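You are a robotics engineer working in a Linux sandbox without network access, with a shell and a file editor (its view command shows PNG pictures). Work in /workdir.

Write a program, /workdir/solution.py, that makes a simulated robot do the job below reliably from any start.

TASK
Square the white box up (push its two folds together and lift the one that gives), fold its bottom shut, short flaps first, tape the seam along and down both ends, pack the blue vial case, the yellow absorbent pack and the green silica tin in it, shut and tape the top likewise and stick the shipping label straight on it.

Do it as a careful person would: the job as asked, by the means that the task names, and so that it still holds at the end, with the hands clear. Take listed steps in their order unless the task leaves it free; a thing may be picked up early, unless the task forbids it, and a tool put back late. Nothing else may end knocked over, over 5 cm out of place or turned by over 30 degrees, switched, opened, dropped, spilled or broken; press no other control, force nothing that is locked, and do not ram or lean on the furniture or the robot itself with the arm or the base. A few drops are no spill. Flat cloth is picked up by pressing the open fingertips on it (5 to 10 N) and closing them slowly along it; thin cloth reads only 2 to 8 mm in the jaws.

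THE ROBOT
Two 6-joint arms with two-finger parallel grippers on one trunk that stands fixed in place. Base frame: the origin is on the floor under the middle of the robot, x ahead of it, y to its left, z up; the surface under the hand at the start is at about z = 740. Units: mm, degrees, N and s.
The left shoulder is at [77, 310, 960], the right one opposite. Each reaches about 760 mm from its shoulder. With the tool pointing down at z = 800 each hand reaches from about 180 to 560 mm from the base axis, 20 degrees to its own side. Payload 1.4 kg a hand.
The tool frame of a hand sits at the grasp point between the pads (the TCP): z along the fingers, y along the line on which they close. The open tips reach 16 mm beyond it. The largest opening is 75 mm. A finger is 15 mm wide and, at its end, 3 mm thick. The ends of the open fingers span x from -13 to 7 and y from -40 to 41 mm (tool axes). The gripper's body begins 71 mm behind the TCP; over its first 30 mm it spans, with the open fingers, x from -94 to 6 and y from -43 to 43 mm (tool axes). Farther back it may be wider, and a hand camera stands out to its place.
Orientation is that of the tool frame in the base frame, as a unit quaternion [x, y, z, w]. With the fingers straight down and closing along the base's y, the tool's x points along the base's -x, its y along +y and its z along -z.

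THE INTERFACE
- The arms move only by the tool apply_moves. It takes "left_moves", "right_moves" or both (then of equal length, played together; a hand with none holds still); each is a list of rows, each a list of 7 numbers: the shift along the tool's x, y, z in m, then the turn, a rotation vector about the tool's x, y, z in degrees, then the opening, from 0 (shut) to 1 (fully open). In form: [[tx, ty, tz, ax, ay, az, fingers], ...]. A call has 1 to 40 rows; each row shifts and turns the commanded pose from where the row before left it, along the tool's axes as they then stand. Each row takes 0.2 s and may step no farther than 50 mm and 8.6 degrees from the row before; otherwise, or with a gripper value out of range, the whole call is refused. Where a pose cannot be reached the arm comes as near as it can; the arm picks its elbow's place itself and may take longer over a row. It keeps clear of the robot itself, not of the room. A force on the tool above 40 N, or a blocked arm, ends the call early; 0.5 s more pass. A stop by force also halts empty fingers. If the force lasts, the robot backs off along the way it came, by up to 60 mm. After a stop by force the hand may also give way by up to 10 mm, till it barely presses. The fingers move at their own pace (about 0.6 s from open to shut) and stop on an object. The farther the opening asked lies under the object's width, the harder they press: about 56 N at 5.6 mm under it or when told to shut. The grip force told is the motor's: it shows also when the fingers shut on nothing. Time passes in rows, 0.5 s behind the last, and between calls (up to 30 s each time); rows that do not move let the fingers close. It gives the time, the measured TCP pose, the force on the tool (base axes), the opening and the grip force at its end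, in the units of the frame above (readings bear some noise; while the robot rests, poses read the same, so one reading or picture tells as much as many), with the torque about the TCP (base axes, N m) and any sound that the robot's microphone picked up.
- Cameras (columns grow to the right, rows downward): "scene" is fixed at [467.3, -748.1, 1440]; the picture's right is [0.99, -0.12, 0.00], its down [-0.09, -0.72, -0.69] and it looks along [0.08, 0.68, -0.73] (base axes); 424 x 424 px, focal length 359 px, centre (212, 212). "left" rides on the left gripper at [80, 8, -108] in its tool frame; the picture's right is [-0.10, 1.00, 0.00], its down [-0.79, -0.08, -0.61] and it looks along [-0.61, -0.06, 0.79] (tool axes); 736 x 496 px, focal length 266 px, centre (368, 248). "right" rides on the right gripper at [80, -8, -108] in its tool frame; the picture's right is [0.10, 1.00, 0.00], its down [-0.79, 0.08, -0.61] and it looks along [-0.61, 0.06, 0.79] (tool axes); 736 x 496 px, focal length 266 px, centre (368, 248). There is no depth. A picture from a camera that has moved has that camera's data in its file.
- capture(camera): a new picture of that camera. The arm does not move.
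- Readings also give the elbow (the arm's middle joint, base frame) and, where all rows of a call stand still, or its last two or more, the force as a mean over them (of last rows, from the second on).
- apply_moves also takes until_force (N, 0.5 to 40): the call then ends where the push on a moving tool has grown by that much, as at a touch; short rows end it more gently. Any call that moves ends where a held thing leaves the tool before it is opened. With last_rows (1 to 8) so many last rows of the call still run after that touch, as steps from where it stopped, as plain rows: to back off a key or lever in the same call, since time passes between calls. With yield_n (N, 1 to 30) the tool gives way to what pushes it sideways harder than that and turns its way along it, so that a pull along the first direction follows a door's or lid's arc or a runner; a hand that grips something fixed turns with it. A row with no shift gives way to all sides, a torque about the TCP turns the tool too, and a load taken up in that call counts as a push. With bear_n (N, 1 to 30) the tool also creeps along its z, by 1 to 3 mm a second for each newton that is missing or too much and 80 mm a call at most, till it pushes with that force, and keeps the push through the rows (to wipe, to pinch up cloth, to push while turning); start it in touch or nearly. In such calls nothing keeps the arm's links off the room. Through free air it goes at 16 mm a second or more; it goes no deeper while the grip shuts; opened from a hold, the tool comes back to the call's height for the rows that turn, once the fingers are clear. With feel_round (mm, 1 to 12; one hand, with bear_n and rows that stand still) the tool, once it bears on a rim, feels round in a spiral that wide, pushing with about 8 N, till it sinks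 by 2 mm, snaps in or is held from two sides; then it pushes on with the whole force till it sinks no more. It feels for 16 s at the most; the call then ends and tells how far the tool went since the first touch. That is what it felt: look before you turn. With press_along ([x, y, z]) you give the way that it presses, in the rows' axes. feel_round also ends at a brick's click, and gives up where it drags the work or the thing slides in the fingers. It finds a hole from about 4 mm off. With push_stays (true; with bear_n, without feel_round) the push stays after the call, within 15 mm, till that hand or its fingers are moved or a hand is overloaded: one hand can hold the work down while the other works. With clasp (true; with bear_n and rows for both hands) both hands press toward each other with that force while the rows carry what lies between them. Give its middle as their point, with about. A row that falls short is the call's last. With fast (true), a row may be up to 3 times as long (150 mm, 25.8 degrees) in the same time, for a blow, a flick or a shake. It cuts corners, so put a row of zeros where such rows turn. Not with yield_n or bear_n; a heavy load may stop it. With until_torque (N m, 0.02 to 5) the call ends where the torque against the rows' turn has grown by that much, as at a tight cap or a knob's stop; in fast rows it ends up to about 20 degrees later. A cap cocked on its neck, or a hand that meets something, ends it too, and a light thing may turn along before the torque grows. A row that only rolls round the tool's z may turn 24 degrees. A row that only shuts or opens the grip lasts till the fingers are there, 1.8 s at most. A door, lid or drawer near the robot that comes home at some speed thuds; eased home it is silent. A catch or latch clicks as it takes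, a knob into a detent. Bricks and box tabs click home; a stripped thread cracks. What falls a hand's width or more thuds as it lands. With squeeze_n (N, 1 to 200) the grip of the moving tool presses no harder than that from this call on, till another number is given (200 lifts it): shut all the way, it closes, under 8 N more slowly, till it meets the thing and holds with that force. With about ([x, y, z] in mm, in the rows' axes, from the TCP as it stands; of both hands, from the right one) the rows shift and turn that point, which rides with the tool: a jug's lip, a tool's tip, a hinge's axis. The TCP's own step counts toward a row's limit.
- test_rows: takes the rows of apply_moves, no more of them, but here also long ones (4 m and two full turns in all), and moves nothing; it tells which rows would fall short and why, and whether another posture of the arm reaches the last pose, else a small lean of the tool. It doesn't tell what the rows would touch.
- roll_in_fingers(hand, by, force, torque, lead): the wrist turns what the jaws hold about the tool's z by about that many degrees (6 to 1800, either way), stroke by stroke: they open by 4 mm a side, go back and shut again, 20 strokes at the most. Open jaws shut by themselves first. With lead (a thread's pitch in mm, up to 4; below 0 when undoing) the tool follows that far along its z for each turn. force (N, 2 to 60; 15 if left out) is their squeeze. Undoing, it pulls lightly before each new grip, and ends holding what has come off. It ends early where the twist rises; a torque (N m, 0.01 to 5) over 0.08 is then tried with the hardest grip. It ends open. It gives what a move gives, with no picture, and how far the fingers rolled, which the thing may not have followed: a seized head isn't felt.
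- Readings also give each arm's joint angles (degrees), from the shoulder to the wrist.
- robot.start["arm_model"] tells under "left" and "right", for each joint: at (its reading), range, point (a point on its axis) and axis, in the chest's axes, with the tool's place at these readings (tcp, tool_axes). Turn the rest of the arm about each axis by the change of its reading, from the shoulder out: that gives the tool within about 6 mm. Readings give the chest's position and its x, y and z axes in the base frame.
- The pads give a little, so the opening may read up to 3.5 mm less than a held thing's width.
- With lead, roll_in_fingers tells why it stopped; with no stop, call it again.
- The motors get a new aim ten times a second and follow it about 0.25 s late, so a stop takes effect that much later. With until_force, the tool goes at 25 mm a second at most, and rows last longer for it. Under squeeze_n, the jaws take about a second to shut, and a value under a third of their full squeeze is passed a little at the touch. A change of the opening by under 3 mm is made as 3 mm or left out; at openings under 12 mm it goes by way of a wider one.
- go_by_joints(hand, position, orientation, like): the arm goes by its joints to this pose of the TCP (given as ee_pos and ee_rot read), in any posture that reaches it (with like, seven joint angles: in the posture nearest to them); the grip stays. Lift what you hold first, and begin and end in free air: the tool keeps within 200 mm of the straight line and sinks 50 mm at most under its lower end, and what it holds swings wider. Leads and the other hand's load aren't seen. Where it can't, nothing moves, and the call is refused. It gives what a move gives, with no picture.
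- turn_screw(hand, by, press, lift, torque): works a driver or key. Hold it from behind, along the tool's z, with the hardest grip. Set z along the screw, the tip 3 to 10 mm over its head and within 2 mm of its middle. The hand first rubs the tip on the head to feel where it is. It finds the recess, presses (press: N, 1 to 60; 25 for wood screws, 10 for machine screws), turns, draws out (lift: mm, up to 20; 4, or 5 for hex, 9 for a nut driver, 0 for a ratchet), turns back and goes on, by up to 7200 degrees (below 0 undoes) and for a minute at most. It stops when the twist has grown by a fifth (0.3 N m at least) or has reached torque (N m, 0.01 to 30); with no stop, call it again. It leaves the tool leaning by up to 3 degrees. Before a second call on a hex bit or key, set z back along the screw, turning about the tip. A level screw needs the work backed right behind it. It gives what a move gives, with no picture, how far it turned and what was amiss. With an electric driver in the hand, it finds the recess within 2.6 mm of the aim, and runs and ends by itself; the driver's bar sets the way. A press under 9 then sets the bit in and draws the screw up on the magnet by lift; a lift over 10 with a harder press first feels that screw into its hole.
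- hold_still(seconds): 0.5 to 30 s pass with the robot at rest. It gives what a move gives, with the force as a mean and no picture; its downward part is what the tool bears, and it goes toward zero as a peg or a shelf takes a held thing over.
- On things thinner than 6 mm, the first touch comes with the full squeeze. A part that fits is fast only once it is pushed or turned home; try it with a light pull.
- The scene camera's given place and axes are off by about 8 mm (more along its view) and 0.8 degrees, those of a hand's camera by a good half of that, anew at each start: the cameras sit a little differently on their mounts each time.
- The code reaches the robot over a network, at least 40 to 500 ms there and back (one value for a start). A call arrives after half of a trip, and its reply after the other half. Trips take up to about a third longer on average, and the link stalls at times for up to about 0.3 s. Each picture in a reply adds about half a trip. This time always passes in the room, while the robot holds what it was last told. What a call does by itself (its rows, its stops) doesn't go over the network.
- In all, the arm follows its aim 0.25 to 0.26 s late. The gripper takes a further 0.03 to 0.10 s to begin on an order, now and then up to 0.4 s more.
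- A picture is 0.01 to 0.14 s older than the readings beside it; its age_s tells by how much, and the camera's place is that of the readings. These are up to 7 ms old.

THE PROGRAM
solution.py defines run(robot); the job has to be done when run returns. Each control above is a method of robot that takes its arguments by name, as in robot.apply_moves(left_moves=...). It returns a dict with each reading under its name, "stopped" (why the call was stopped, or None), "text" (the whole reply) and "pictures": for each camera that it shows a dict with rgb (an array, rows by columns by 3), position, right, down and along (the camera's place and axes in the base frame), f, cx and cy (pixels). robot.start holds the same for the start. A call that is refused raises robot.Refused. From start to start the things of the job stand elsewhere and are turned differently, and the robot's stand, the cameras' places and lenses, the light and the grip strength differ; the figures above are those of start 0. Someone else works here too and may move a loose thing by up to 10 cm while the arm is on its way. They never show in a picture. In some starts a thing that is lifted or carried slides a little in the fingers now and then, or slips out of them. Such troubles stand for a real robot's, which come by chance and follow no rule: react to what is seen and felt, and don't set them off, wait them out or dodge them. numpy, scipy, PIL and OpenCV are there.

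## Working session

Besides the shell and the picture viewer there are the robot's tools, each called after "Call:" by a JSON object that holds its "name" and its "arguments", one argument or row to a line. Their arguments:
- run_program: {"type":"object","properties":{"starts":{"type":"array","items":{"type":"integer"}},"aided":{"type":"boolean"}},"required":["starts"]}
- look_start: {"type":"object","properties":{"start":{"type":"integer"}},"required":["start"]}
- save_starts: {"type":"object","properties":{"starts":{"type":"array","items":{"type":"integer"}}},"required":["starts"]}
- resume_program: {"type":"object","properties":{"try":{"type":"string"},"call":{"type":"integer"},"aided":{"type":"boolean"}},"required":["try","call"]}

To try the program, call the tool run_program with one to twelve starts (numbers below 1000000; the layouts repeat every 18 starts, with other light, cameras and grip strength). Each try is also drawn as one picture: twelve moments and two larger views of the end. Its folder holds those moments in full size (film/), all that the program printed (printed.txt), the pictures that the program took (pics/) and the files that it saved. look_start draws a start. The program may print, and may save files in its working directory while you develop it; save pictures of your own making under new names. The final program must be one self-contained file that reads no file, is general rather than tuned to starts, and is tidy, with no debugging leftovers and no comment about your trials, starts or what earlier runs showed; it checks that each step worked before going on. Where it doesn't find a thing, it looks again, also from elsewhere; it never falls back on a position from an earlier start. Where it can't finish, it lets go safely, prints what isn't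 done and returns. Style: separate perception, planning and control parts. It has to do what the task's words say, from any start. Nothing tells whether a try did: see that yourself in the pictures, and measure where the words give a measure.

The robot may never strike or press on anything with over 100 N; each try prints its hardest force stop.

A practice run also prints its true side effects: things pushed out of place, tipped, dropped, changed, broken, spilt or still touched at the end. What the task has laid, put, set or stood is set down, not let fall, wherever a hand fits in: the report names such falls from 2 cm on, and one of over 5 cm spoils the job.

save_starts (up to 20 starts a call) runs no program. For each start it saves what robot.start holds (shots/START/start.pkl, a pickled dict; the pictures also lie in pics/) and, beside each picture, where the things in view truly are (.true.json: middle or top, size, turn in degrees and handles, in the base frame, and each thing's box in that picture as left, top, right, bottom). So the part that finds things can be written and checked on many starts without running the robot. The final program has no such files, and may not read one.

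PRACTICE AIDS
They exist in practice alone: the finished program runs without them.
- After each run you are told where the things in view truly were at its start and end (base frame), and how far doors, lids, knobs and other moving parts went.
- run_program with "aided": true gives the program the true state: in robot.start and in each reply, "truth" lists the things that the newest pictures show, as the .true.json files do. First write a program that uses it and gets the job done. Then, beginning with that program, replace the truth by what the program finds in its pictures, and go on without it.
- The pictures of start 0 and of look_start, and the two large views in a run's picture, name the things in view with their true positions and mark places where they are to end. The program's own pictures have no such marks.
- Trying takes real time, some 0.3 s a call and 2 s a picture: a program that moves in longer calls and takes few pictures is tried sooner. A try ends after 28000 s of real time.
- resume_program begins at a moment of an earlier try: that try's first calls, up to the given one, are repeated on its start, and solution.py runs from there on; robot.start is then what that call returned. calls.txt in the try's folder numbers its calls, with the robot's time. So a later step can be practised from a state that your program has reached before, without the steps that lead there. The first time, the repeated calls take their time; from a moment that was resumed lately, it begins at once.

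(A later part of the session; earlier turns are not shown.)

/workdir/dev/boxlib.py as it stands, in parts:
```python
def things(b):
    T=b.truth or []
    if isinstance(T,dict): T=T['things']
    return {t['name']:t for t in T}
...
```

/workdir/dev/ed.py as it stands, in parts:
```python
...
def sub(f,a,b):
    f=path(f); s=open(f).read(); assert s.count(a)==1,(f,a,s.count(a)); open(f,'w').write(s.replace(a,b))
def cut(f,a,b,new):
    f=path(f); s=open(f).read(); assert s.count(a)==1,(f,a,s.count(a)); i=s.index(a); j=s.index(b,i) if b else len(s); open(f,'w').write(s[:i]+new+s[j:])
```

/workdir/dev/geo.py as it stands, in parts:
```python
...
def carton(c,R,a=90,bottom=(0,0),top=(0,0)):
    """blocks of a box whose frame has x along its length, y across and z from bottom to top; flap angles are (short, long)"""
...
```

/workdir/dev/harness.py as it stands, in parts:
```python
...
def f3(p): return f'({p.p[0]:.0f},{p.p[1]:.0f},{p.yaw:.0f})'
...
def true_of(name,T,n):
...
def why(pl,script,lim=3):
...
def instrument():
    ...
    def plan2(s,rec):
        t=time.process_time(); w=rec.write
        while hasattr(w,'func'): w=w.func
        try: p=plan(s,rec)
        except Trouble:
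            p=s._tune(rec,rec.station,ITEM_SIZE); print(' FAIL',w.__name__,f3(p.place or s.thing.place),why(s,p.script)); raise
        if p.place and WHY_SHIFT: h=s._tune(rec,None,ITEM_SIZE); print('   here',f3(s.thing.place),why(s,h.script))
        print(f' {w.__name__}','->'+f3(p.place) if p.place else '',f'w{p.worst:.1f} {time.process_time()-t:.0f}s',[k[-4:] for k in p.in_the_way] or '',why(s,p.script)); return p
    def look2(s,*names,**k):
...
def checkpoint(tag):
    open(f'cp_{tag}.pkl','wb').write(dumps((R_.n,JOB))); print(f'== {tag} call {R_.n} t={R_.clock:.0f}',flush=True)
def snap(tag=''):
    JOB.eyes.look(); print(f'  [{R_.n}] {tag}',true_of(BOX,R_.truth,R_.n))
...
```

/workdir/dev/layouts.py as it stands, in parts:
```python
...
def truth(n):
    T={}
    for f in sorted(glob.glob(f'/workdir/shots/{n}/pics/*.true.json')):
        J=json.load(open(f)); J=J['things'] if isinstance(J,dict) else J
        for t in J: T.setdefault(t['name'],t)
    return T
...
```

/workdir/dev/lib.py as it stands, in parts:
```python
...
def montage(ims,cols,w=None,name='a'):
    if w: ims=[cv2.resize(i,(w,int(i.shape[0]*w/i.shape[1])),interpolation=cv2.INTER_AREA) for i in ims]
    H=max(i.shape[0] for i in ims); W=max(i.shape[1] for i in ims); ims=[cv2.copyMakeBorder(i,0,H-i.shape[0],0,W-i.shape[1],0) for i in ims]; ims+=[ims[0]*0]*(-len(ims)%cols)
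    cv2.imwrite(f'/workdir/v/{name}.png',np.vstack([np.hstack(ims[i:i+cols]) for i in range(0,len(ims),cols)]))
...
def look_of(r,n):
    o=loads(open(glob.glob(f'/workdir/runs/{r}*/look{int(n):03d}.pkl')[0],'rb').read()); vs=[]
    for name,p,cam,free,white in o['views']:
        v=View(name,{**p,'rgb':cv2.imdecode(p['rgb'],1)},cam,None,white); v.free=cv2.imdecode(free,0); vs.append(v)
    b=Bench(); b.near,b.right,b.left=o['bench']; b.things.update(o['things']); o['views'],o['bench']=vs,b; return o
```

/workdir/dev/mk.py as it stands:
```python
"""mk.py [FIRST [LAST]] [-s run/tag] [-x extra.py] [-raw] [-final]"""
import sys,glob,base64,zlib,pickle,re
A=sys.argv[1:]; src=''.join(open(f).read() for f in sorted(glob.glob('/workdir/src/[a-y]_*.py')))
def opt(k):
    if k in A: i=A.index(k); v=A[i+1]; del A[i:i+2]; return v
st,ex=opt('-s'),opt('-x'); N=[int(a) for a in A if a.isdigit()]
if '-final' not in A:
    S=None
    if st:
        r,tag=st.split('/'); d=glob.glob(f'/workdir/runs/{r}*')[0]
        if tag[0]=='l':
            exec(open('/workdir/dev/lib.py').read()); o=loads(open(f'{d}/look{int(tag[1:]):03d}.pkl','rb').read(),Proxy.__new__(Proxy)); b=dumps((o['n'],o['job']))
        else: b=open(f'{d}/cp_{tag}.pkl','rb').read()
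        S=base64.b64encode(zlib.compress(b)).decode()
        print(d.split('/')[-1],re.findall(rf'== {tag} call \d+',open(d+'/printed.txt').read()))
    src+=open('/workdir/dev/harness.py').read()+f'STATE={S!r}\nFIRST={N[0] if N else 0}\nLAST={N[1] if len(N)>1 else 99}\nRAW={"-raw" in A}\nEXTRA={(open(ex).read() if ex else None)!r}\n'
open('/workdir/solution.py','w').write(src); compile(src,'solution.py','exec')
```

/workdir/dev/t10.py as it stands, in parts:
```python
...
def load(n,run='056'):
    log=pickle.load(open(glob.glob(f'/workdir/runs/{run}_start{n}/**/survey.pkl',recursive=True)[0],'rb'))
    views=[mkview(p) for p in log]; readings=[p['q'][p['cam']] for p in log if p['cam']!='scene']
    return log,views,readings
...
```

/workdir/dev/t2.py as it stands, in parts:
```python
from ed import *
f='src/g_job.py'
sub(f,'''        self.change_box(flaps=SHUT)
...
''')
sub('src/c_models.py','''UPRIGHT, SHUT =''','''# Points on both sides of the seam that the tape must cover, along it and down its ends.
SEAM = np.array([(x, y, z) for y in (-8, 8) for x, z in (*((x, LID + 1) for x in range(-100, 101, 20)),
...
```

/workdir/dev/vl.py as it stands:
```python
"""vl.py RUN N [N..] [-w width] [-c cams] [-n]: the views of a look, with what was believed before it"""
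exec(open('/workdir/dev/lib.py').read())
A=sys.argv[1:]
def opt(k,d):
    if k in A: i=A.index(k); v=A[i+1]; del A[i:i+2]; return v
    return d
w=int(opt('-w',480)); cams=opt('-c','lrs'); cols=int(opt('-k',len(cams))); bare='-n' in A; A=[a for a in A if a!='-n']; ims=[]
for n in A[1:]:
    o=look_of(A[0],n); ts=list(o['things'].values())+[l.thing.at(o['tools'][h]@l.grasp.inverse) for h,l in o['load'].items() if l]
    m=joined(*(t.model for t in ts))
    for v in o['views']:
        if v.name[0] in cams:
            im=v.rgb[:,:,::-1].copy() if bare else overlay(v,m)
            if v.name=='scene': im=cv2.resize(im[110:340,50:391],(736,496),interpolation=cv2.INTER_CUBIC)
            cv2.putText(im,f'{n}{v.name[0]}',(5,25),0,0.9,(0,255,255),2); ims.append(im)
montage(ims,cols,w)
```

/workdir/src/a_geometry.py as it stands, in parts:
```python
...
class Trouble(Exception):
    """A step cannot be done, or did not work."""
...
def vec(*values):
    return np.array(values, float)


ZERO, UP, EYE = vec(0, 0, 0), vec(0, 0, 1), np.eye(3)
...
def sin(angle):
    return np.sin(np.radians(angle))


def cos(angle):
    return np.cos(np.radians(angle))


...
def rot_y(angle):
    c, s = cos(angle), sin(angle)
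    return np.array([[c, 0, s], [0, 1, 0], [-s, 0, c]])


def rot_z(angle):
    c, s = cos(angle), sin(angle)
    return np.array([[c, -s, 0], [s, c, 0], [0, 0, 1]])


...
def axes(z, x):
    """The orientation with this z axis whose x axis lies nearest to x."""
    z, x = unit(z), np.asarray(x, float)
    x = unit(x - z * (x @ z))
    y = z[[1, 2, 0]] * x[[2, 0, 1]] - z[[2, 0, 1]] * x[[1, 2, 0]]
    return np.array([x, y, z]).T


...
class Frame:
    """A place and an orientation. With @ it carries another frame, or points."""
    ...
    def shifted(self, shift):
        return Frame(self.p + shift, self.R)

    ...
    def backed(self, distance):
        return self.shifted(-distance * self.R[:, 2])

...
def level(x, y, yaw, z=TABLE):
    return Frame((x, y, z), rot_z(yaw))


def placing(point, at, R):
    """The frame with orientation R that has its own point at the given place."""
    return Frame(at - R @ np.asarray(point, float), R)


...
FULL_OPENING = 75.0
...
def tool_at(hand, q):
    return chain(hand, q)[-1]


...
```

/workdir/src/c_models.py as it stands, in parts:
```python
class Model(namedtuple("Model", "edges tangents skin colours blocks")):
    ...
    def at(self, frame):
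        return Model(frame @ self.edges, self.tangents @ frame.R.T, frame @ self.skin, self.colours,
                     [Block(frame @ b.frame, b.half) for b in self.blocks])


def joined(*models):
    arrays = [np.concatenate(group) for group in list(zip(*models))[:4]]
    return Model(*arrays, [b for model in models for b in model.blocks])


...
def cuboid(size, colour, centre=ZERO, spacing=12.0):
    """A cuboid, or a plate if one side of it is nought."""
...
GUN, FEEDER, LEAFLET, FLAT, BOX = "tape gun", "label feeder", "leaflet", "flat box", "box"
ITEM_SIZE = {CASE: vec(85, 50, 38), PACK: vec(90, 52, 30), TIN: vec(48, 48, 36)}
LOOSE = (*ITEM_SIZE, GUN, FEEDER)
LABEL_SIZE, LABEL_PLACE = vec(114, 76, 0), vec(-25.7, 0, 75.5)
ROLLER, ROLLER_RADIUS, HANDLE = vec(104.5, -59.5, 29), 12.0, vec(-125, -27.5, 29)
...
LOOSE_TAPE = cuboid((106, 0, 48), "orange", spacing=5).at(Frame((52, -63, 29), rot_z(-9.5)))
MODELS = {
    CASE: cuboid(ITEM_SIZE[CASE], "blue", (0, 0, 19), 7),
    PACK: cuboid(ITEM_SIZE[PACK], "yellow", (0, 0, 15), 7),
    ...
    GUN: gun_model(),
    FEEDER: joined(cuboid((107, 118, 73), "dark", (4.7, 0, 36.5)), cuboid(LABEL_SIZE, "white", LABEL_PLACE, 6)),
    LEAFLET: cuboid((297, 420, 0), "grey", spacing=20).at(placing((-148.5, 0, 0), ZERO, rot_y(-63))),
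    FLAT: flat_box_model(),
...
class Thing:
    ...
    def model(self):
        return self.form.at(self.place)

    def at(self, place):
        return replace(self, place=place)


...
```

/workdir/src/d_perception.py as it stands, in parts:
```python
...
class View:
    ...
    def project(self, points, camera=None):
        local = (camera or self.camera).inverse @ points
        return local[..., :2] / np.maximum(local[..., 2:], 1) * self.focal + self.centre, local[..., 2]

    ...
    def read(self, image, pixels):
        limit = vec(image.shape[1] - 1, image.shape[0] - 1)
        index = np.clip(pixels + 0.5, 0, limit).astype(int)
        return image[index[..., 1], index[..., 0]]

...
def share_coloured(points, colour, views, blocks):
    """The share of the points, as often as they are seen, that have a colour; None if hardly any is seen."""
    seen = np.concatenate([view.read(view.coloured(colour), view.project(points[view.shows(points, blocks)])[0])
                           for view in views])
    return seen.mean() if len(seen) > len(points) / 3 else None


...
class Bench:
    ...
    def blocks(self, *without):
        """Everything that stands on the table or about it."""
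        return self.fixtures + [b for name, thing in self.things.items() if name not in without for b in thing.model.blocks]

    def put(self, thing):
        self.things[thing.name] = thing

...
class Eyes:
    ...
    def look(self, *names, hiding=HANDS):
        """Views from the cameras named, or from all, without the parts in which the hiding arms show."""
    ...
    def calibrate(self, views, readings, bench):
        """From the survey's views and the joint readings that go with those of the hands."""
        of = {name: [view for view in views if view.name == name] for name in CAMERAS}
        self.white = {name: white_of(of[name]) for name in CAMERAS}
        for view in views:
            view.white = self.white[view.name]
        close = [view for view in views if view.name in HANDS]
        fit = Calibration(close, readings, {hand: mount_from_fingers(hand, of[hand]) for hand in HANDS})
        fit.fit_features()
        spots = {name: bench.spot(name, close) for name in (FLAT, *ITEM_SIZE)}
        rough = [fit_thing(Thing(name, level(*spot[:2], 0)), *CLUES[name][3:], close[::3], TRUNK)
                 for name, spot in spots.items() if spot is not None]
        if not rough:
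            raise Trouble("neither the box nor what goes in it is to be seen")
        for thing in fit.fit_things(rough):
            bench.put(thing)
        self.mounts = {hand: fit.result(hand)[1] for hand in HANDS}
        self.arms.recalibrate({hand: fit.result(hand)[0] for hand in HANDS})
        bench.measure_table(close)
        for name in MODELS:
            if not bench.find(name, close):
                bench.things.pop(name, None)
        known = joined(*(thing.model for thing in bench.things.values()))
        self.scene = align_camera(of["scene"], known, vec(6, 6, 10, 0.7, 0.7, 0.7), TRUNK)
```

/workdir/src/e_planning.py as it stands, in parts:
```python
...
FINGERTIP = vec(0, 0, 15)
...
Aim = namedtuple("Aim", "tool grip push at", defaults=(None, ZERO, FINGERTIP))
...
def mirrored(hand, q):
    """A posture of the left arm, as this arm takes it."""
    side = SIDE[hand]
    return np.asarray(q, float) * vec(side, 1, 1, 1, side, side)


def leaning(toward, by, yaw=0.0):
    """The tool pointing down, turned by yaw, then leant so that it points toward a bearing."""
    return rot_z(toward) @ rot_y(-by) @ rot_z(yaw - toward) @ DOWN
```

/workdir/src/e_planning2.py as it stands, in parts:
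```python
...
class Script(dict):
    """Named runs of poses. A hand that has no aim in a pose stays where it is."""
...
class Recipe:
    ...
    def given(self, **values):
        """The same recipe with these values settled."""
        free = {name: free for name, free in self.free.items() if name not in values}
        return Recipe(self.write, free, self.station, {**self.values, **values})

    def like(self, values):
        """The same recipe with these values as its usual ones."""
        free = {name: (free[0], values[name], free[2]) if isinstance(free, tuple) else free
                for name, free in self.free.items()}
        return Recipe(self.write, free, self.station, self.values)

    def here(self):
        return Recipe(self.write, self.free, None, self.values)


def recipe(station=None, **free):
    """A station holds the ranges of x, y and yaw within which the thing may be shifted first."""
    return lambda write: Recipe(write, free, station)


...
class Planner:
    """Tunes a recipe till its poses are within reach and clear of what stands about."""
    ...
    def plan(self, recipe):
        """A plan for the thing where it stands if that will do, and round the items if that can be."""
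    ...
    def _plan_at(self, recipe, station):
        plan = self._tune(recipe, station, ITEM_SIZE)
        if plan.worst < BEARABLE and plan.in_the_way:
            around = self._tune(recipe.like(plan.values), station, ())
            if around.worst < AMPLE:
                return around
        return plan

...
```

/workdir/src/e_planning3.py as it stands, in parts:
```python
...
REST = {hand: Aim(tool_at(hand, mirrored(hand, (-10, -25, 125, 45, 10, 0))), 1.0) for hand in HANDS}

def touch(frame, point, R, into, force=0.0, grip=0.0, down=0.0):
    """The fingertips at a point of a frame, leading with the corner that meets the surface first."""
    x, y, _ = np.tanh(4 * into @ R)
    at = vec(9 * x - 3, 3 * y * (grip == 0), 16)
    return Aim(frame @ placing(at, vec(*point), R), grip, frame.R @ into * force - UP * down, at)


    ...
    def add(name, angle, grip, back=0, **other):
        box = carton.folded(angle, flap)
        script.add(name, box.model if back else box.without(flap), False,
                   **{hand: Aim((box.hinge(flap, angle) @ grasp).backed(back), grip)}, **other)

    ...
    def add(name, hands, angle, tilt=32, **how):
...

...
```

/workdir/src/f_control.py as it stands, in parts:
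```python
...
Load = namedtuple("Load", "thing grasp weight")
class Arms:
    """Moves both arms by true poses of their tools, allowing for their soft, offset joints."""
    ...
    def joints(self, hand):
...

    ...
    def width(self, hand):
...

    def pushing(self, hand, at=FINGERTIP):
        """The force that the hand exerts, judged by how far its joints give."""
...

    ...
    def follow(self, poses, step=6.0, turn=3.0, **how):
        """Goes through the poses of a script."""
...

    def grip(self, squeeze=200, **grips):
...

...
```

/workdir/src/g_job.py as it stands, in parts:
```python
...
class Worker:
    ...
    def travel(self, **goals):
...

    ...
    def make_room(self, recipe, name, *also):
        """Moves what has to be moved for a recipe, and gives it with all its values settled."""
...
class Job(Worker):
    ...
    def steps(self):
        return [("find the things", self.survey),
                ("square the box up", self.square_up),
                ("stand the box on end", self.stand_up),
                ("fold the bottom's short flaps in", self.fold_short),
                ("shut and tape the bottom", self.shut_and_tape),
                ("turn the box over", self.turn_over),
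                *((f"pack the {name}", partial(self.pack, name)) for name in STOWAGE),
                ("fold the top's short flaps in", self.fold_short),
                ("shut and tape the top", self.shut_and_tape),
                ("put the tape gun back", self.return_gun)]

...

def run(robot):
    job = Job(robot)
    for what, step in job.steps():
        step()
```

View /workdir/v/a.png

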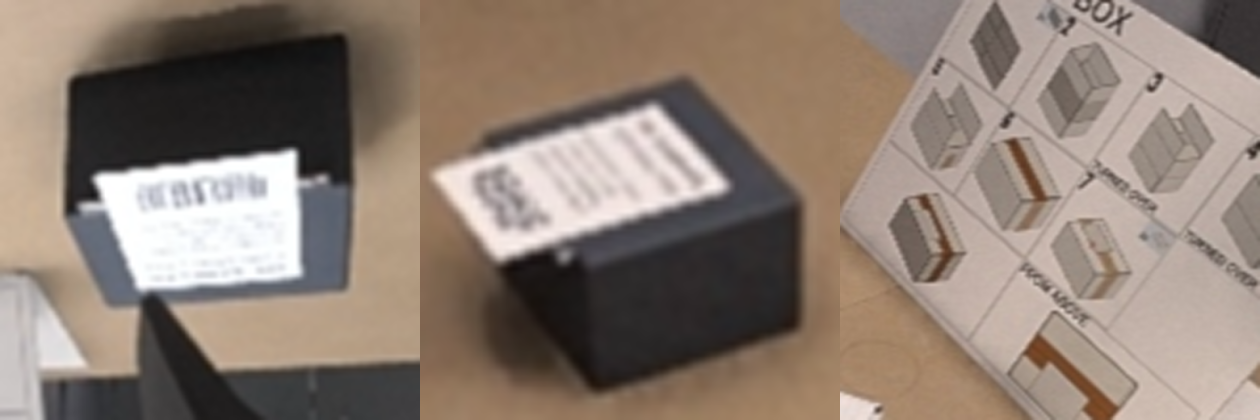

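```bash
cd /workdir && export OMP_NUM_THREADS=1; cat >> src/e_planning3.py <<'E'


def label_grasp(swing, aside, pitch, flipped):
    """The tool in the label's frame, pinching by its faces the end that stands out of the feeder."""
    R = rot_z(swing) @ axes((cos(pitch), 0, -sin(pitch)), Y * (1 - 2 * flipped))
    return placing((-3, 0, 16), vec(LABEL_PINCH - LABEL_SIZE[0] / 2 - 8 * abs(sin(swing)), aside, 0), R)


@recipe(swing=(-70, 0, 70), aside=(-20, 0, 20), pitch=(0, 8, 32), flipped=[False, True])
def peeling(feeder, swing, aside, pitch, flipped):
    script, label = Script(), feeder.place @ Frame(LABEL_PLACE)
    tool = label @ label_grasp(swing, aside, pitch, flipped)
    script.add("ready", feeder.model, False, left=Aim(tool.backed(45), 0.45), right=REST["right"])
    script.add("take", feeder.model._replace(blocks=feeder.model.blocks[:1]), left=Aim(tool, 0.45))
    for along, height in ((0, 8), (4, 25), (14, 50), (14, 100)):
        script.add("peel", left=Aim(tool.shifted(label.R @ vec(along, 0, height)), 0.0))
    script.grasp = label_grasp(swing, aside, 0, flipped)
    return script
E
cat > dev/t.py <<'E'
from ed import *
sub('c_models.py','LABEL_SIZE, LABEL_PLACE = vec(114, 76, 0), vec(-25.7, 0, 75.5)','LABEL_SIZE, LABEL_PLACE, LABEL_PINCH = vec(114, 76, 0), vec(-25.7, 0, 75.5), 17.0')
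E
cat dev/ed.py; PYTHONPATH=dev python dev/t.py
cat > dev/x1.py <<'E'
job=JOB
job.travel(**REST)
script=job.script(peeling,FEEDER)
print(job.arms.joints('left'))
job.arms.follow(script['take'],5); snap('take')
job.arms.grip(left=0.0); print('w',job.arms.width('left')); checkpoint('g')
for p in script['peel']:
    job.arms.follow([p],4); snap('peel'); print(job.arms.width('left'),job.arms.pushing('left'),R_.truth.get('shipping label'),true_of(FEEDER,R_.truth,R_.n))
checkpoint('p')
E
cat dev/dryx.py; python dev/dryx.py 086/12 dev/x1.py 2>&1 | tail; cat > dev/t.py <<'E'
exec(open('/workdir/dev/lib.py').read())
L=pickle.load(open('/workdir/dev/layouts.pkl','rb'))
for k,v in L.items(): print(k,{n[-6:]:(f3(f) if isinstance(f,Frame) else f) for n,f in v.items()} if isinstance(v,dict) else v)
E
python dev/t.py
```

```text
def path(f): return '/workdir/src/'+f.replace('src/','').replace('.py','')+'.py'
def sub(f,a,b):
    f=path(f); s=open(f).read(); assert s.count(a)==1,(f,a,s.count(a)); open(f,'w').write(s.replace(a,b))
def cut(f,a,b,new):
    f=path(f); s=open(f).read(); assert s.count(a)==1,(f,a,s.count(a)); i=s.index(a); j=s.index(b,i) if b else len(s); open(f,'w').write(s[:i]+new+s[j:])
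"""run extra code from a checkpoint on a perfect follower: dryx.py RUN/TAG file"""
exec(open('/workdir/dev/dry.py').read().split('for n in sys.argv')[0])
r,t=sys.argv[1].split('/'); fk=fake.make(globals(),start); R_=Proxy(fk)
R_.n,JOB=loads(open(glob.glob(f'/workdir/runs/{r}*/cp_{t}.pkl')[0],'rb').read(),R_); fk.P=dict(JOB.arms.told); job=JOB
exec(open('/workdir/'+sys.argv[2]).read())
 peeling  w0.3 0s  
[-29.   54.3 126.2 -76.4 -50.9  78.9]
w 0.0
== g call 529 t=11
0.0 [-0. -0.  0.] None 
0.0 [-0. -0.  0.] None 
0.0 [-0. -0.  0.] None 
0.0 [-0. -0.  0.] None 
== p call 533 t=19
0 {'l case': (np.float64(515.0), np.float64(113.0), np.float64(126.0)), 't pack': (np.float64(463.0), np.float64(281.0), np.float64(157.0)), 'ca tin': (np.float64(442.0), np.float64(-369.0), np.float64(-77.0)), 'at box': (np.float64(529.2103672089418), np.float64(-154.22106946441954), np.float64(28.0))}
1 {'l case': (np.float64(455.0), np.float64(375.0), np.float64(42.0)), 't pack': (np.float64(450.0), np.float64(214.0), np.float64(-142.0)), 'ca tin': (np.float64(444.0), np.float64(-349.0), np.float64(-124.0)), 'at box': (np.float64(510.5620174279951), np.float64(-70.27010515561777), np.float64(-8.0))}
2 {'l case': (np.float64(423.0), np.float64(171.0), np.float64(1.0)), 't pack': (np.float64(462.0), np.float64(286.0), np.float64(118.00000000000001)), 'ca tin': (np.float64(464.0), np.float64(-350.0), np.float64(-80.0)), 'at box': (np.float64(508.30483463669555), np.float64(-82.03786400893303), np.float64(23.0))}
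3 {'l case': (np.float64(466.0), np.float64(339.0), np.float64(81.0)), 't pack': (np.float64(543.0), np.float64(507.0), np.float64(-157.0)), 'ca tin': (np.float64(482.0), np.float64(-202.0), np.float64(-80.0)), 'feeder': (np.float64(685.0), np.float64(333.0), np.float64(-31.0)), 'at box': (np.float64(492.02361332501977), np.float64(52.139418524084405), np.float64(10.0))}
4 {'l case': (np.float64(490.0), np.float64(277.0), np.float64(91.0)), 't pack': (np.float64(490.0), np.float64(149.0), np.float64(-100.0)), 'ca tin': (np.float64(400.0), np.float64(-365.0), np.float64(-90.0)), 'feeder': (np.float64(641.0), np.float64(240.0), np.float64(0.0)), 'at box': (np.float64(495.0), np.float64(-100.0), np.float64(0.0))}
5 {'l case': (np.float64(534.0), np.float64(458.0), np.float64(82.0)), 't pack': (np.float64(338.0), np.float64(268.0), np.float64(180.0)), 'ca tin': (np.float64(335.0), np.float64(-242.0), np.float64(-113.0)), 'feeder': (np.float64(614.0), np.float64(275.0), np.float64(29.999999999999996))}
6 {'l case': (np.float64(594.0), np.float64(175.0), np.float64(-166.0)), 't pack': (np.float64(339.0), np.float64(218.0), np.float64(116.00000000000001)), 'ca tin': (np.float64(350.0), np.float64(-315.0), np.float64(-90.0)), 'pe gun': (np.float64(514.4542812277889), np.float64(-381.11732743688634), np.float64(10.0)), 'feeder': (np.float64(591.0), np.float64(290.0), np.float64(0.0))}
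7 {'l case': (np.float64(489.0), np.float64(252.0), np.float64(105.00000000000001)), 't pack': (np.float64(377.0), np.float64(250.0), np.float64(-12.0)), 'ca tin': (np.float64(418.0), np.float64(-256.0), np.float64(-96.00000000000001)), 'feeder': (np.float64(636.0), np.float64(268.0), np.float64(10.0)), 'at box': (np.float64(464.58238841571324), np.float64(-32.913893169948764), np.float64(-19.0))}
8 {'l case': (np.float64(363.0), np.float64(235.0), np.float64(-110.0)), 't pack': (np.float64(465.0), np.float64(427.0), np.float64(-24.000000000000004)), 'ca tin': (np.float64(313.0), np.float64(-289.0), np.float64(-86.0)), 'feeder': (np.float64(510.0), np.float64(263.0), np.float64(18.0))}
9 {'l case': (np.float64(522.0), np.float64(163.0), np.float64(-77.0)), 't pack': (np.float64(420.0), np.float64(164.0), np.float64(-8.0)), 'ca tin': (np.float64(500.0), np.float64(-321.0), np.float64(-121.0)), 'at box': (np.float64(455.97638667498023), np.float64(-103.8605814759156), np.float64(-10.0))}
10 {'l case': (np.float64(511.0), np.float64(359.0), np.float64(153.0)), 't pack': (np.float64(439.0), np.float64(251.0), np.float64(165.0)), 'ca tin': (np.float64(420.0), np.float64(-279.0), np.float64(-77.0))}
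11 {'l case': (np.float64(495.0), np.float64(439.0), np.float64(-166.0)), 't pack': (np.float64(380.0), np.float64(366.0), np.float64(-58.00000000000001)), 'ca tin': (np.float64(520.0), np.float64(-168.0), np.float64(-86.0)), 'feeder': (np.float64(652.0), np.float64(427.0), np.float64(10.0)), 'at box': (np.float64(535.0236133250198), np.float64(83.1394185240844), np.float64(10.0))}
12 {'l case': (np.float64(428.0), np.float64(196.0), np.float64(84.0)), 't pack': (np.float64(333.0), np.float64(262.0), np.float64(-173.0)), 'ca tin': (np.float64(350.0), np.float64(-415.0), np.float64(-90.0)), 'at box': (np.float64(445.0), np.float64(-150.0), np.float64(0.0))}
13 {'l case': (np.float64(506.0), np.float64(449.0), np.float64(71.0)), 't pack': (np.float64(381.0), np.float64(355.0), np.float64(88.0)), 'ca tin': (np.float64(397.0), np.float64(-228.0), np.float64(-85.0)), 'pe gun': (np.float64(607.5538254092777), np.float64(-250.40180080416587), np.float64(26.999999999999996)), 'at box': (np.float64(443.3825377473124), np.float64(83.04568797356782), np.float64(-2.0))}
14 {'l case': (np.float64(514.0), np.float64(340.0), np.float64(24.000000000000004)), 't pack': (np.float64(352.0), np.float64(200.0), np.float64(-90.0)), 'ca tin': (np.float64(313.0), np.float64(-320.0), np.float64(-84.0)), 'feeder': (np.float64(472.0), np.float64(172.0), np.float64(-9.0)), 'at box': (np.float64(464.14020075538605), np.float64(-118.44096137309914), np.float64(7.0))}
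15 {'l case': (np.float64(632.0), np.float64(219.0), np.float64(148.0)), 't pack': (np.float64(339.0), np.float64(291.0), np.float64(-93.0)), 'ca tin': (np.float64(350.0), np.float64(-215.0), np.float64(-90.0)), 'at box': (np.float64(445.0), np.float64(50.0), np.float64(0.0))}
16 {'l case': (np.float64(437.0), np.float64(341.0), np.float64(-73.0)), 't pack': (np.float64(385.0), np.float64(146.0), np.float64(150.0)), 'ca tin': (np.float64(390.0), np.float64(-367.0), np.float64(-58.00000000000001))}
17 {'l case': (np.float64(435.0), np.float64(223.0), np.float64(-177.0)), 't pack': (np.float64(318.0), np.float64(228.0), np.float64(-69.0)), 'ca tin': (np.float64(348.0), np.float64(-351.0), np.float64(-92.0))}
```

```bash
cd /workdir && export OMP_NUM_THREADS=1; python dev/mk.py 99 99 -s 086/12 -x dev/x1.py
```

```text
086_start4 ['== 12 call 524']
```

Call:
{"name": "resume_program", "arguments": {
  "try": "086_start4",
  "call": 524,
  "aided": true
}}

```text
start 4: the program ran to its end; ended at 1227 s after 27 calls; force stops 0; side effects: parcel label is still touched; picture: runs/087_start4/film.png
truly, at the start (base frame, mm): white box middle [495.0, -25.0, 742.0], turned -90.0 degrees; blue vial case middle [490.0, 277.0, 759.0], turned 91.0 degrees; white box inside top [450.0, -25.0, 818.0], turned -90.0 degrees; yellow absorbent pack middle [490.0, 149.0, 755.0], turned -100.0 degrees; green silica tin middle [400.0, -365.0, 758.0], turned -90.0 degrees; shipping label middle [615.0, 240.0, 815.0], turned -90.0 degrees; white box back bottom flap middle [406.0, -175.0, 751.0], turned to 0.0 degrees (shut 90.0, open 0.0); white box right bottom flap middle [410.0, -210.0, 744.0], turned to -0.0 degrees (shut 90.0, open 0.0); white box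 front bottom flap middle [406.0, -25.0, 742.0], turned to 0.0 degrees (shut 90.0, open 0.0); white box left bottom flap middle [410.0, 10.0, 748.0], turned to 0.0 degrees (shut 90.0, open 0.0); white box back wall middle [495.0, -175.0, 751.0], turned to 178.0 degrees (shut 90.0, open 0.0); white box left wall middle [495.0, 10.0, 748.0], turned to 2.0 degrees (shut 90.0, open 0.0); white box right wall middle [495.0, -210.0, 744.0], turned to 2.0 degrees (shut 90.0, open 0.0); label feeder middle [641.0, 240.0, 777.0], turned -90.0 degrees; white box left top flap middle [580.0, 10.0, 748.0], turned to 0.0 degrees (shut 90.0, open 0.0); white box back top flap middle [584.0, -175.0, 751.0], turned to 0.0 degrees (shut 90.0, open 0.0)
truly, at the end (base frame, mm): shipping label middle [624.0, 239.0, 894.0], turned -89.0 degrees; label feeder middle [641.0, 240.0, 777.0], turned -90.0 degrees; white box back top flap middle [471.0, -185.0, 843.0], turned to 90.3 degrees (shut 90.0, open 0.0); white box back wall middle [440.0, -208.0, 792.0], turned to 91.7 degrees (shut 90.0, open 0.0); white box left top flap middle [456.0, -101.0, 839.0], turned to 90.0 degrees (shut 90.0, open 0.0); white box right top flap middle [544.0, -219.0, 839.0], turned to 90.2 degrees (shut 90.0, open 0.0); white box front top flap middle [530.0, -135.0, 843.0], turned to 90.3 degrees (shut 90.0, open 0.0); white box left wall middle [432.0, -71.0, 792.0], turned to 88.3 degrees (shut 90.0, open 0.0); white box back bottom flap middle [471.0, -185.0, 742.0], turned to 90.0 degrees (shut 90.0, open 0.0); white box right wall middle [568.0, -249.0, 792.0], turned to 88.3 degrees (shut 90.0, open 0.0); red tape gun middle [531.0, -448.0, 769.0], turned 9.0 degrees
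truly, parts that move: white box back bottom flap turns from 90 (shut) to 0 (open) degrees: 0 at the start, 0 to 90 on the way, 90 at the end; white box right bottom flap turns from 90 (shut) to 0 (open) degrees: -0 at the start, -0 to 89.7 on the way, 89.7 at the end; white box front bottom flap turns from 90 (shut) to 0 (open) degrees: 0 at the start, 0 to 0 on the way, 0 at the end; white box left bottom flap turns from 90 (shut) to 0 (open) degrees: 0 at the start, 0 to 89.7 on the way, 89.7 at the end; white box back wall turns from 90 (shut) to 0 (open) degrees: 178 at the start, 91.7 to 178 on the way, 91.7 at the end; white box left wall turns from 90 (shut) to 0 (open) degrees: 2 at the start, 2 to 88.3 on the way, 88.3 at the end; white box right wall turns from 90 (shut) to 0 (open) degrees: 2 at the start, 2 to 88.3 on the way, 88.3 at the end; white box left top flap turns from 90 (shut) to 0 (open) degrees: 0 at the start, 0 to 90.6 on the way, 90 at the end
 peeling  w0.3 0s  
  [529] feeder (636,244,1) T (641,240,0) z777 1s
[-29.8  54.9 125.8 -76.9 -51.8  79. ]
  [534] take 
w 0.3
== g call 535 t=1216
  [539] peel 
0.3 [-1.5 -1.2 -1. ] {'name': 'shipping label', 'centre': [615.0, 240.0, 820.0], 'size': [76.0, 114.0, 0.0], 'yaw': -89.0, 'tilt': 5, 'foot_top_z': [815.0, 826.0], 'n': 539} (641,240,0) z777
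  [543] peel 
0.3 [-1.7 -1.5 -1. ] {'name': 'shipping label', 'centre': [617.0, 241.0, 828.0], 'size': [76.0, 114.0, 0.0], 'yaw': -89.0, 'tilt': 15, 'foot_top_z': [815.0, 842.0], 'n': 543} (641,240,0) z777
  [547] peel 
0.3 [-1.4 -1.4 -0.9] {'name': 'shipping label', 'centre': [624.0, 240.0, 845.0], 'size': [76.0, 114.0, 0.0], 'yaw': -89.0, 'tilt': 24, 'foot_top_z': [823.0, 866.0], 'n': 547} (641,240,0) z777
  [551] peel 
0.3 [-0.7 -0.8 -0.8] {'name': 'shipping label', 'centre': [624.0, 239.0, 894.0], 'size': [76.0, 114.0, 0.0], 'yaw': -89.0, 'tilt': 24, 'foot_top_z': [873.0, 915.0], 'n': 551} (641,240,0) z777
== p call 551 t=1226
== 99 call 551 t=1226
```

```bash
cd /workdir && export OMP_NUM_THREADS=1; python dev/vl.py 087 534 551 -n -w 520
```

```text
(no output)
```

View /workdir/v/a.png

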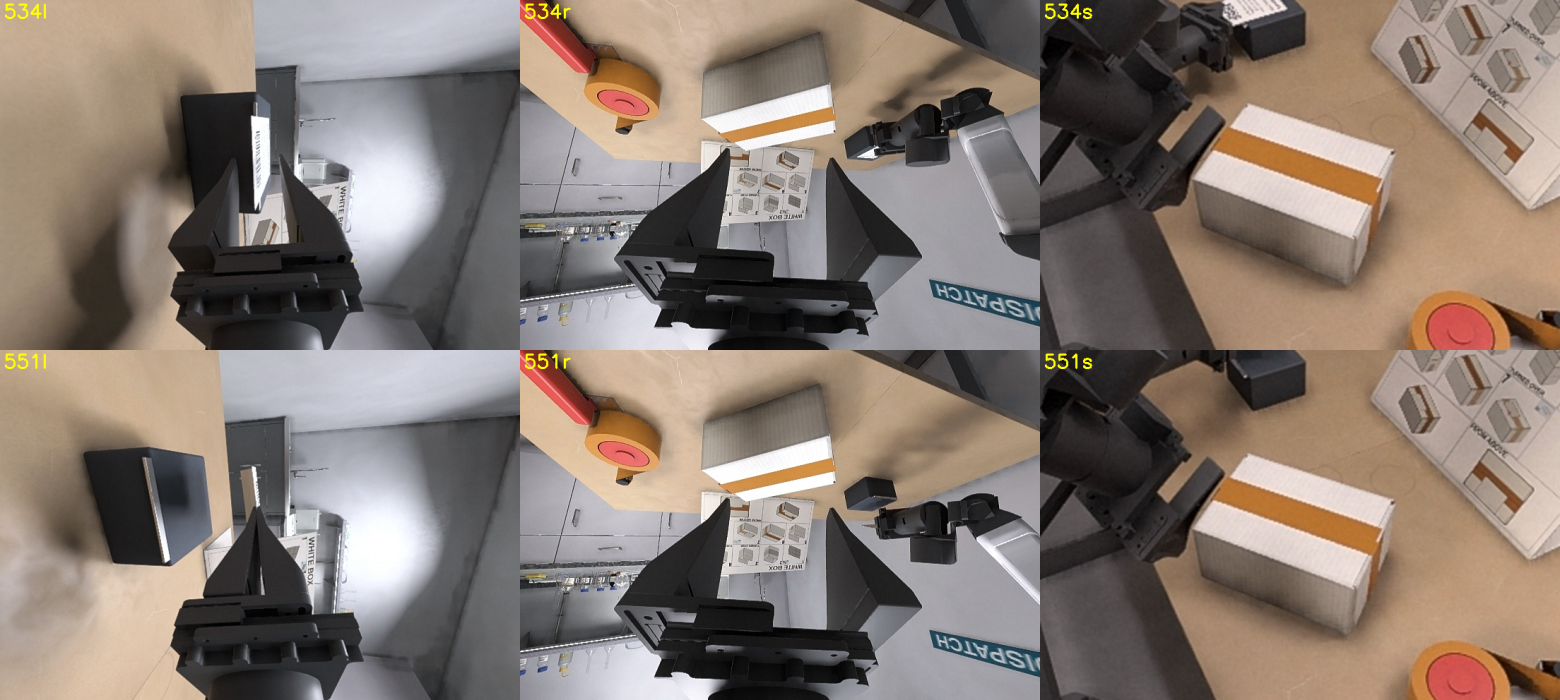

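```bash
cd /workdir && export OMP_NUM_THREADS=1; cat > dev/t.py <<'E'
exec(open('/workdir/dev/lib.py').read())
ims=[]
for r,n,c in (('087','551','scene'),('087','551','right')):
    o=look_of(r,n); v=[v for v in o['views'] if v.name==c][0]
    F=o['things'][LEAFLET].place@placing((-148.5,0,0),ZERO,rot_y(-63))
    xs,ys=np.linspace(150,-150,600),np.linspace(210,-210,840)
    P=F@np.array([[(x,y,0) for y in ys] for x in xs])
    ims.append(cv2.remap(v.rgb[:,:,::-1].copy(),v.project(P)[0].astype(np.float32),None,cv2.INTER_CUBIC))
montage(ims,2,600)
E
python dev/t.py
```

```text
(no output)
```

View /workdir/v/a.png

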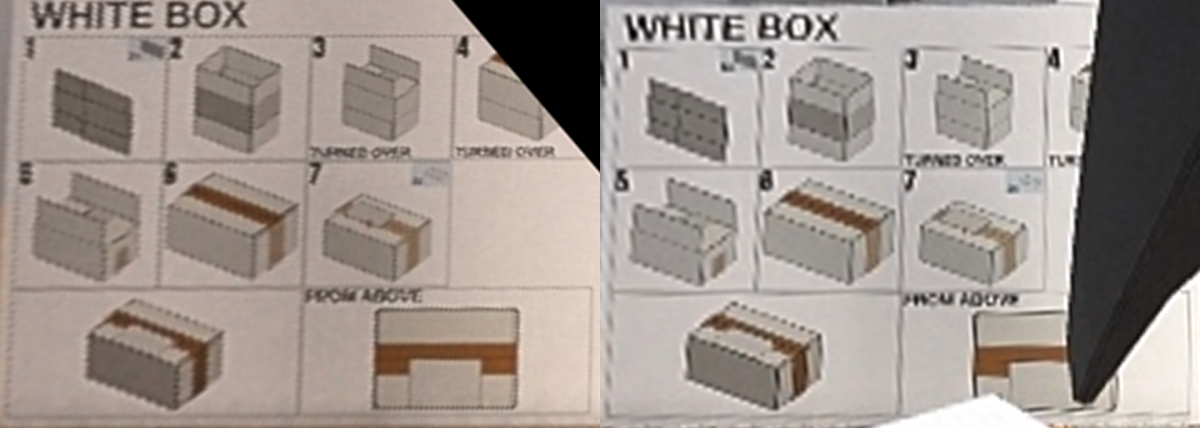

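```bash
cd /workdir && export OMP_NUM_THREADS=1; cat > dev/t.py <<'E'
from ed import *
cut('e_planning3.py','@recipe(swing=(-70, 0, 70)',None,'''@recipe(swing=(-70, 0, 70), aside=(-20, 0, 20), pitch=(0, 8, 32), flipped=[False, True])
def peeling(feeder, swing, aside, pitch, flipped):
    """The left hand lifts the label off the feeder by its end."""
    script, label = Script(), feeder.place @ Frame(LABEL_PLACE)
    script.grasp = partial(label_grasp, swing, aside, flipped)
    tool = label @ script.grasp(pitch)
    script.add("ready", feeder.model, False, left=Aim(tool.backed(45), 0.45), right=REST["right"])
    script.add("take", feeder.model._replace(blocks=feeder.model.blocks[:1]), left=Aim(tool, 0.45))
    for along, height in ((0, 8), (4, 25), (14, 50), (14, 100)):
        script.add("peel", left=Aim(tool.shifted(label.R @ vec(along, 0, height)), 0.0))
    return script


@recipe(station=((420, 490, 560), (-230, -130, 40), (85, 128, 160)), pitch=(16, 18, 30), rub_pitch=(28, 33, 38),
        press_toward=(-10, 45, 110), press_tilt=(10, 25, 38), press_roll=(-100, 0, 100), half=[-1, 1], flipped=[False, True])
def labelling(carton, grasp, pitch, rub_pitch, press_toward, press_tilt, press_roll, half, flipped):
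    """The label's hanging end is set on first. The right hand holds it while the left lets go and rubs it down."""
    script, box, length = Script(), carton.solid, LABEL_SIZE[0]
    script.label = label = carton.top @ Frame((0, half * 30, 0), rot_z(180))

    def lay(height, grip=0.0, back=0):
        nearer = length - np.sqrt(length ** 2 - min(height, 60) ** 2)
        return Aim(label @ grasp(pitch).shifted((nearer - back, 0, height + grip * FULL_OPENING / 2)), grip)

    def press(height, force=0):
        R = label.R.T @ leaning(press_toward, press_tilt, press_toward + press_roll)
        return touch(label, (22, 0, height), R, -UP, force)

    def rub(along, across, height=0, force=0):
        R = axes((cos(rub_pitch), 0, -sin(rub_pitch)), grasp(0).R[1, 0] * Y)
        return Aim(label @ placing(FINGERTIP, vec(along, across, height + 2), R), 0.0, -force * UP)

    script.add("ready", box, left=lay(95), right=press(95)._replace(tool=press(95).tool.backed(60)))
    for height in (65, 45, 25, 12, 4):
        script.add("lay", box, left=lay(height))
    for height, force in ((30, 0), (0, 0), (0, 8)):
        script.add("press", box, right=press(height, force))
    for back in (0, 0, 35):
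        script.add("let go", box, left=lay(4, 0.2, back))
    script.add("let go", box, left=lay(30, 0.2, 35), right=press(0))
    script.add("let go", box, right=press(40))
    script.add("away", box, right=REST["right"])
    script.add("rub", box, left=rub(-10, 0, 30))
    script.add("rub", box, left=rub(-10, 0, 0, 4))
    for lane, across in enumerate((0, -15, -30, 15, 30)):
        for along in (-10, -54, 54, -10):
            script.add("rub", box, left=rub(along, across, 0, 4))
    for height in (0, 60):
        script.add("leave", box, left=rub(-10, 30, height))
    return script
''')
sub('e_planning3.py','def label_grasp(swing, aside, pitch, flipped):','def label_grasp(swing, aside, flipped, pitch):')
sub('e_planning3.py',', half=[-1, 1], flipped=[False, True])',', half=[-1, 1])')
sub('e_planning3.py','press_roll, half, flipped):','press_roll, half):')
sub('e_planning3.py','for lane, across in enumerate((0, -15, -30, 15, 30)):','for across in (0, -15, -30, 15, 30):')
E
PYTHONPATH=dev python dev/t.py
cat > dev/x1.py <<'E'
job=JOB
grasp=partial(label_grasp,0,0,False)
v=Planner(job.bench,job.things[FEEDER]).plan(peeling).values; print(v)
grasp=partial(label_grasp,v['swing'],v['aside'],v['flipped'])
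script=job.script(labelling.given(grasp=grasp).here(),BOX)
def L(tag):
    snap(tag); l=R_.truth.get('shipping label'); print('   ',l and {k:l[k] for k in('centre','yaw','tilt','foot_top_z','n')},job.arms.pushing('left'),job.arms.pushing('right'),job.arms.width('left'))
print(f3(script.label))
job.arms.follow(script['lay'][:2],4); L('lay')
job.arms.follow(script['lay'][2:],3); L('lay2')
job.arms.follow(script['press'],5); L('press'); checkpoint('pr')
job.arms.follow(script['let go'][:3],3); L('out')
job.arms.follow(script['let go'][3:],6); job.travel(right=REST['right']); L('gone'); checkpoint('go')
job.arms.follow(script['rub'],8); job.arms.follow(script['leave'],8); job.travel(**REST); L('rubbed')
E
python dev/dryx.py 087/p dev/x1.py 2>&1 | tail -22
```

```text
 peeling  w0.3 0s  
{'swing': np.float64(21.661987568019594), 'aside': np.float64(-0.26252791486767124), 'pitch': np.float64(8.601511512633927), 'flipped': False}
 labelling  w0.1 3s  
(530,-140,-52)
    None [-0.  0. -0.] [ 0. -0. -0.] 0.0
    None [ 0. -0. -0.] [ 0. -0. -0.] 0.0
    None [ 0. -0. -0.] [ 0.  0. -0.] 0.0
== pr call 557 t=21
    None [ 0. -0. -0.] [ 0.  0. -0.] 15.0
    None [ 0. -0. -0.] [-0. -0.  0.] 15.0
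== go call 560 t=30
    None [-0.  0.  0.] [-0. -0.  0.] 75.0
```

```bash
cd /workdir && export OMP_NUM_THREADS=1; cat > dev/t.py <<'E'
from ed import *
sub('e_planning3.py','R = rot_z(swing) @ axes((cos(pitch), 0, -sin(pitch)), Y * (1 - 2 * flipped))','R = rot_y(pitch) @ rot_z(swing) @ axes(X, Y * (1 - 2 * flipped))')
sub('e_planning3.py','swing=(-70, 0, 70), aside=(-20, 0, 20), pitch=(0, 8, 32)','swing=(-45, 0, 45), aside=(-15, 0, 15), pitch=(0, 14, 40)')
E
PYTHONPATH=dev python dev/t.py; cat > dev/t.py <<'E'
exec(open('/workdir/dev/lib.py').read())
o=look_of('086','524'); b=o['bench']
for n in ITEM_SIZE: b.things.pop(n,None)
for f in ((685,333,-31),(641,240,0),(614,275,30),(591,290,0),(636,268,10),(510,263,18),(652,427,10),(472,172,-9),(764,274,0),(472,172,25),(510,263,-30),(560,450,-30),(760,400,30)):
    b.put(Thing(FEEDER,level(*f))); pl=Planner(b,b.things[FEEDER]); p=pl._plan_at(peeling,None); v=p.values
    print(f,f'{p.worst:.1f}',{k:round(float(x)) for k,x in v.items()},why(pl,p.script),end=' | ')
    pl=Planner(b,b.things[BOX]); p=pl._plan_at(labelling.given(grasp=p.script.grasp),None); print(f'{p.worst:.1f}',round(p.values['pitch']),why(pl,p.script))
E
python dev/t.py
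```

```text
(685, 333, -31) 0.0 {'swing': 0, 'aside': 0, 'pitch': 14, 'flipped': 1}  | 0.0 18 
(641, 240, 0) 0.1 {'swing': -7, 'aside': 0, 'pitch': 18, 'flipped': 0}  | 0.0 18 
(614, 275, 30) 0.0 {'swing': 0, 'aside': 0, 'pitch': 14, 'flipped': 0}  | 0.0 18 
(591, 290, 0) 0.0 {'swing': 29, 'aside': 0, 'pitch': 16, 'flipped': 0}  | 10.0 20 arms@rub27=10
(636, 268, 10) 0.0 {'swing': 1, 'aside': 0, 'pitch': 15, 'flipped': 0}  | 0.0 18 
(510, 263, 18) 0.0 {'swing': 12, 'aside': 8, 'pitch': 16, 'flipped': 0}  | 0.1 29 
(652, 427, 10) 0.0 {'swing': -2, 'aside': 0, 'pitch': 16, 'flipped': 1}  | 0.0 18 
(472, 172, -9) 0.0 {'swing': 45, 'aside': 6, 'pitch': 20, 'flipped': 0}  | 12.7 21 arms@away14=13
(764, 274, 0) 0.0 {'swing': 0, 'aside': 0, 'pitch': 14, 'flipped': 0}  | 0.0 18 
(472, 172, 25) 0.4 {'swing': 2, 'aside': 0, 'pitch': 14, 'flipped': 0}  | 0.0 18 
(510, 263, -30) 1.0 {'swing': -1, 'aside': 9, 'pitch': 13, 'flipped': 1}  | 0.0 18 
(560, 450, -30) 0.0 {'swing': 23, 'aside': 4, 'pitch': 27, 'flipped': 1}  | 0.0 18 
(760, 400, 30) 0.0 {'swing': 0, 'aside': 0, 'pitch': 14, 'flipped': 0}  | 0.0 18 
```

```bash
cd /workdir && export OMP_NUM_THREADS=1; cat > dev/t.py <<'E'
from ed import *
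sub('c_models.py','''LOOSE = (*ITEM_SIZE, GUN, FEEDER)''','''LABEL, BARE_FEEDER = "shipping label", "empty feeder"
LOOSE = (*ITEM_SIZE, GUN, FEEDER)''')
sub('c_models.py','''MODELS = {
''','''FEEDER_BODY = cuboid((107, 118, 73), "dark", (4.7, 0, 36.5))
MODELS = {
''')
sub('c_models.py','''joined(cuboid((107, 118, 73), "dark", (4.7, 0, 36.5)), cuboid(LABEL_SIZE, "white", LABEL_PLACE, 6)),
''','''joined(FEEDER_BODY, cuboid(LABEL_SIZE, "white", LABEL_PLACE, 6)),
    BARE_FEEDER: FEEDER_BODY,
    LABEL: cuboid(LABEL_SIZE + 25 * UP, "white", -12 * UP),     # with the room into which it droops
''')
sub('d_perception.py','for name in MODELS:','for name in (*LOOSE, LEAFLET, FLAT):')
sub('e_planning3.py','''feeder.model._replace(blocks=feeder.model.blocks[:1]), left''','''FEEDER_BODY.at(feeder.place), left''')
sub('e_planning3.py','''script.add("away", box, right=REST["right"])''','''script.add("away", box, right=ASIDE)''')
sub('e_planning3.py','''

def touch(frame''','''ASIDE = Aim(tool_at("right", mirrored("right", (25, -25, 125, 45, 10, 0))), 1.0)


def touch(frame''')
sub('g_job.py','''                ("put the tape gun back", self.return_gun)]''','''                ("put the tape gun back", self.return_gun),
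                ("stick the label on", self.stick_label)]''')
sub('g_job.py','''

def run(robot):''','''
    def peel_label(self):
        """Takes the label in the left hand, and gives the recipe for sticking it on from that grasp."""
        recipe = self.make_room(peeling, FEEDER)
        self.make_room(labelling.given(grasp=recipe(self.things[FEEDER]).grasp), BOX)
        script = self.script(peeling.like(recipe.values).given(flipped=recipe.values["flipped"]), FEEDER)
        feeder = self.things[FEEDER]
        self.arms.follow(script["take"], 5)
        self.arms.grip(left=0.0)
        if self.arms.width("left") > 1.5:
            raise Trouble("the fingers have caught the feeder's edge")
        self.arms.follow(script["peel"], 5)
        bed = feeder.place @ vec(*product(range(-40, 21, 6), range(-28, 29, 7), [LABEL_PLACE[2]]))
        if (share_coloured(bed, "dark", self.eyes.look(), ()) or 0) < 0.7:
            raise Trouble("the label has not come off the feeder")
        self.bench.put(Thing(BARE_FEEDER, self.things.pop(FEEDER).place))
        self.arms.load["left"] = Load(Thing(LABEL, feeder.place), script.grasp(0), 0)
        return labelling.given(grasp=script.grasp).here()

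    def stick_label(self):
        script = self.script(self.peel_label(), BOX)
        self.arms.follow(script["lay"], 4)
        self.arms.load["left"] = None
        self.arms.follow(script["press"], 6)
        self.arms.follow(script["let go"], 4)
        self.travel(**script["away"][0].aims)
        self.arms.follow(script["rub"] + script["leave"], 9)
        self.travel(**REST)


def run(robot):''')
E
PYTHONPATH=dev python dev/t.py
cat > dev/x1.py <<'E'
job=JOB; _f=job.arms.follow
def follow(poses,*a,**k):
    r=_f(poses,*a,**k)
    if BARE_FEEDER in job.things:
        snap(); l=R_.truth.get('shipping label'); print('   ',l and {k:l[k] for k in('centre','yaw','tilt','foot_top_z','n')},job.arms.pushing('left'),job.arms.pushing('right'),job.arms.width('left'))
    return r
Arms.follow_=Arms.follow
job.arms.follow=follow
job.stick_label(); del job.arms.follow; snap(); print(R_.truth.get('shipping label'))
E
cat dev/drystubs.py; python dev/dryx.py 086/12 dev/x1.py 2>&1 | tail -22
```

```text
rf=Route.find
def rf2(s,*a,**k):
    t=time.process_time()
    try: w=rf(s,*a,**k)
    except Trouble: print('   ROUTE FAIL',s.hand,s.ends,s.margin); raise
    if time.process_time()-t>3: print(f'   route {s.hand} {time.process_time()-t:.0f}s',len(w),s.ends)
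    return w
Route.find=rf2
Bench.find=lambda s,name,*a: name in s.things
fit_across=lambda *a:3
share_coloured=lambda *a:1
 peeling  w1.0 0s  
 labelling  w0.0 0s  
 peeling  w1.0 0s  
 labelling  w0.0 0s  
    None [-0.  0.  0.] [-0. -0.  0.] 0.0
    None [-0.  0.  0.] [-0. -0.  0.] 0.0
    None [-0.  0.  0.] [-0. -0.  0.] 15.0
    None [-0.  0.  0.] [-0.  0.  0.] 0.0
None
```

```bash
cd /workdir && export OMP_NUM_THREADS=1; python dev/mk.py 99 99 -s 086/12 -x dev/x1.py
```

```text
086_start4 ['== 12 call 524']
```

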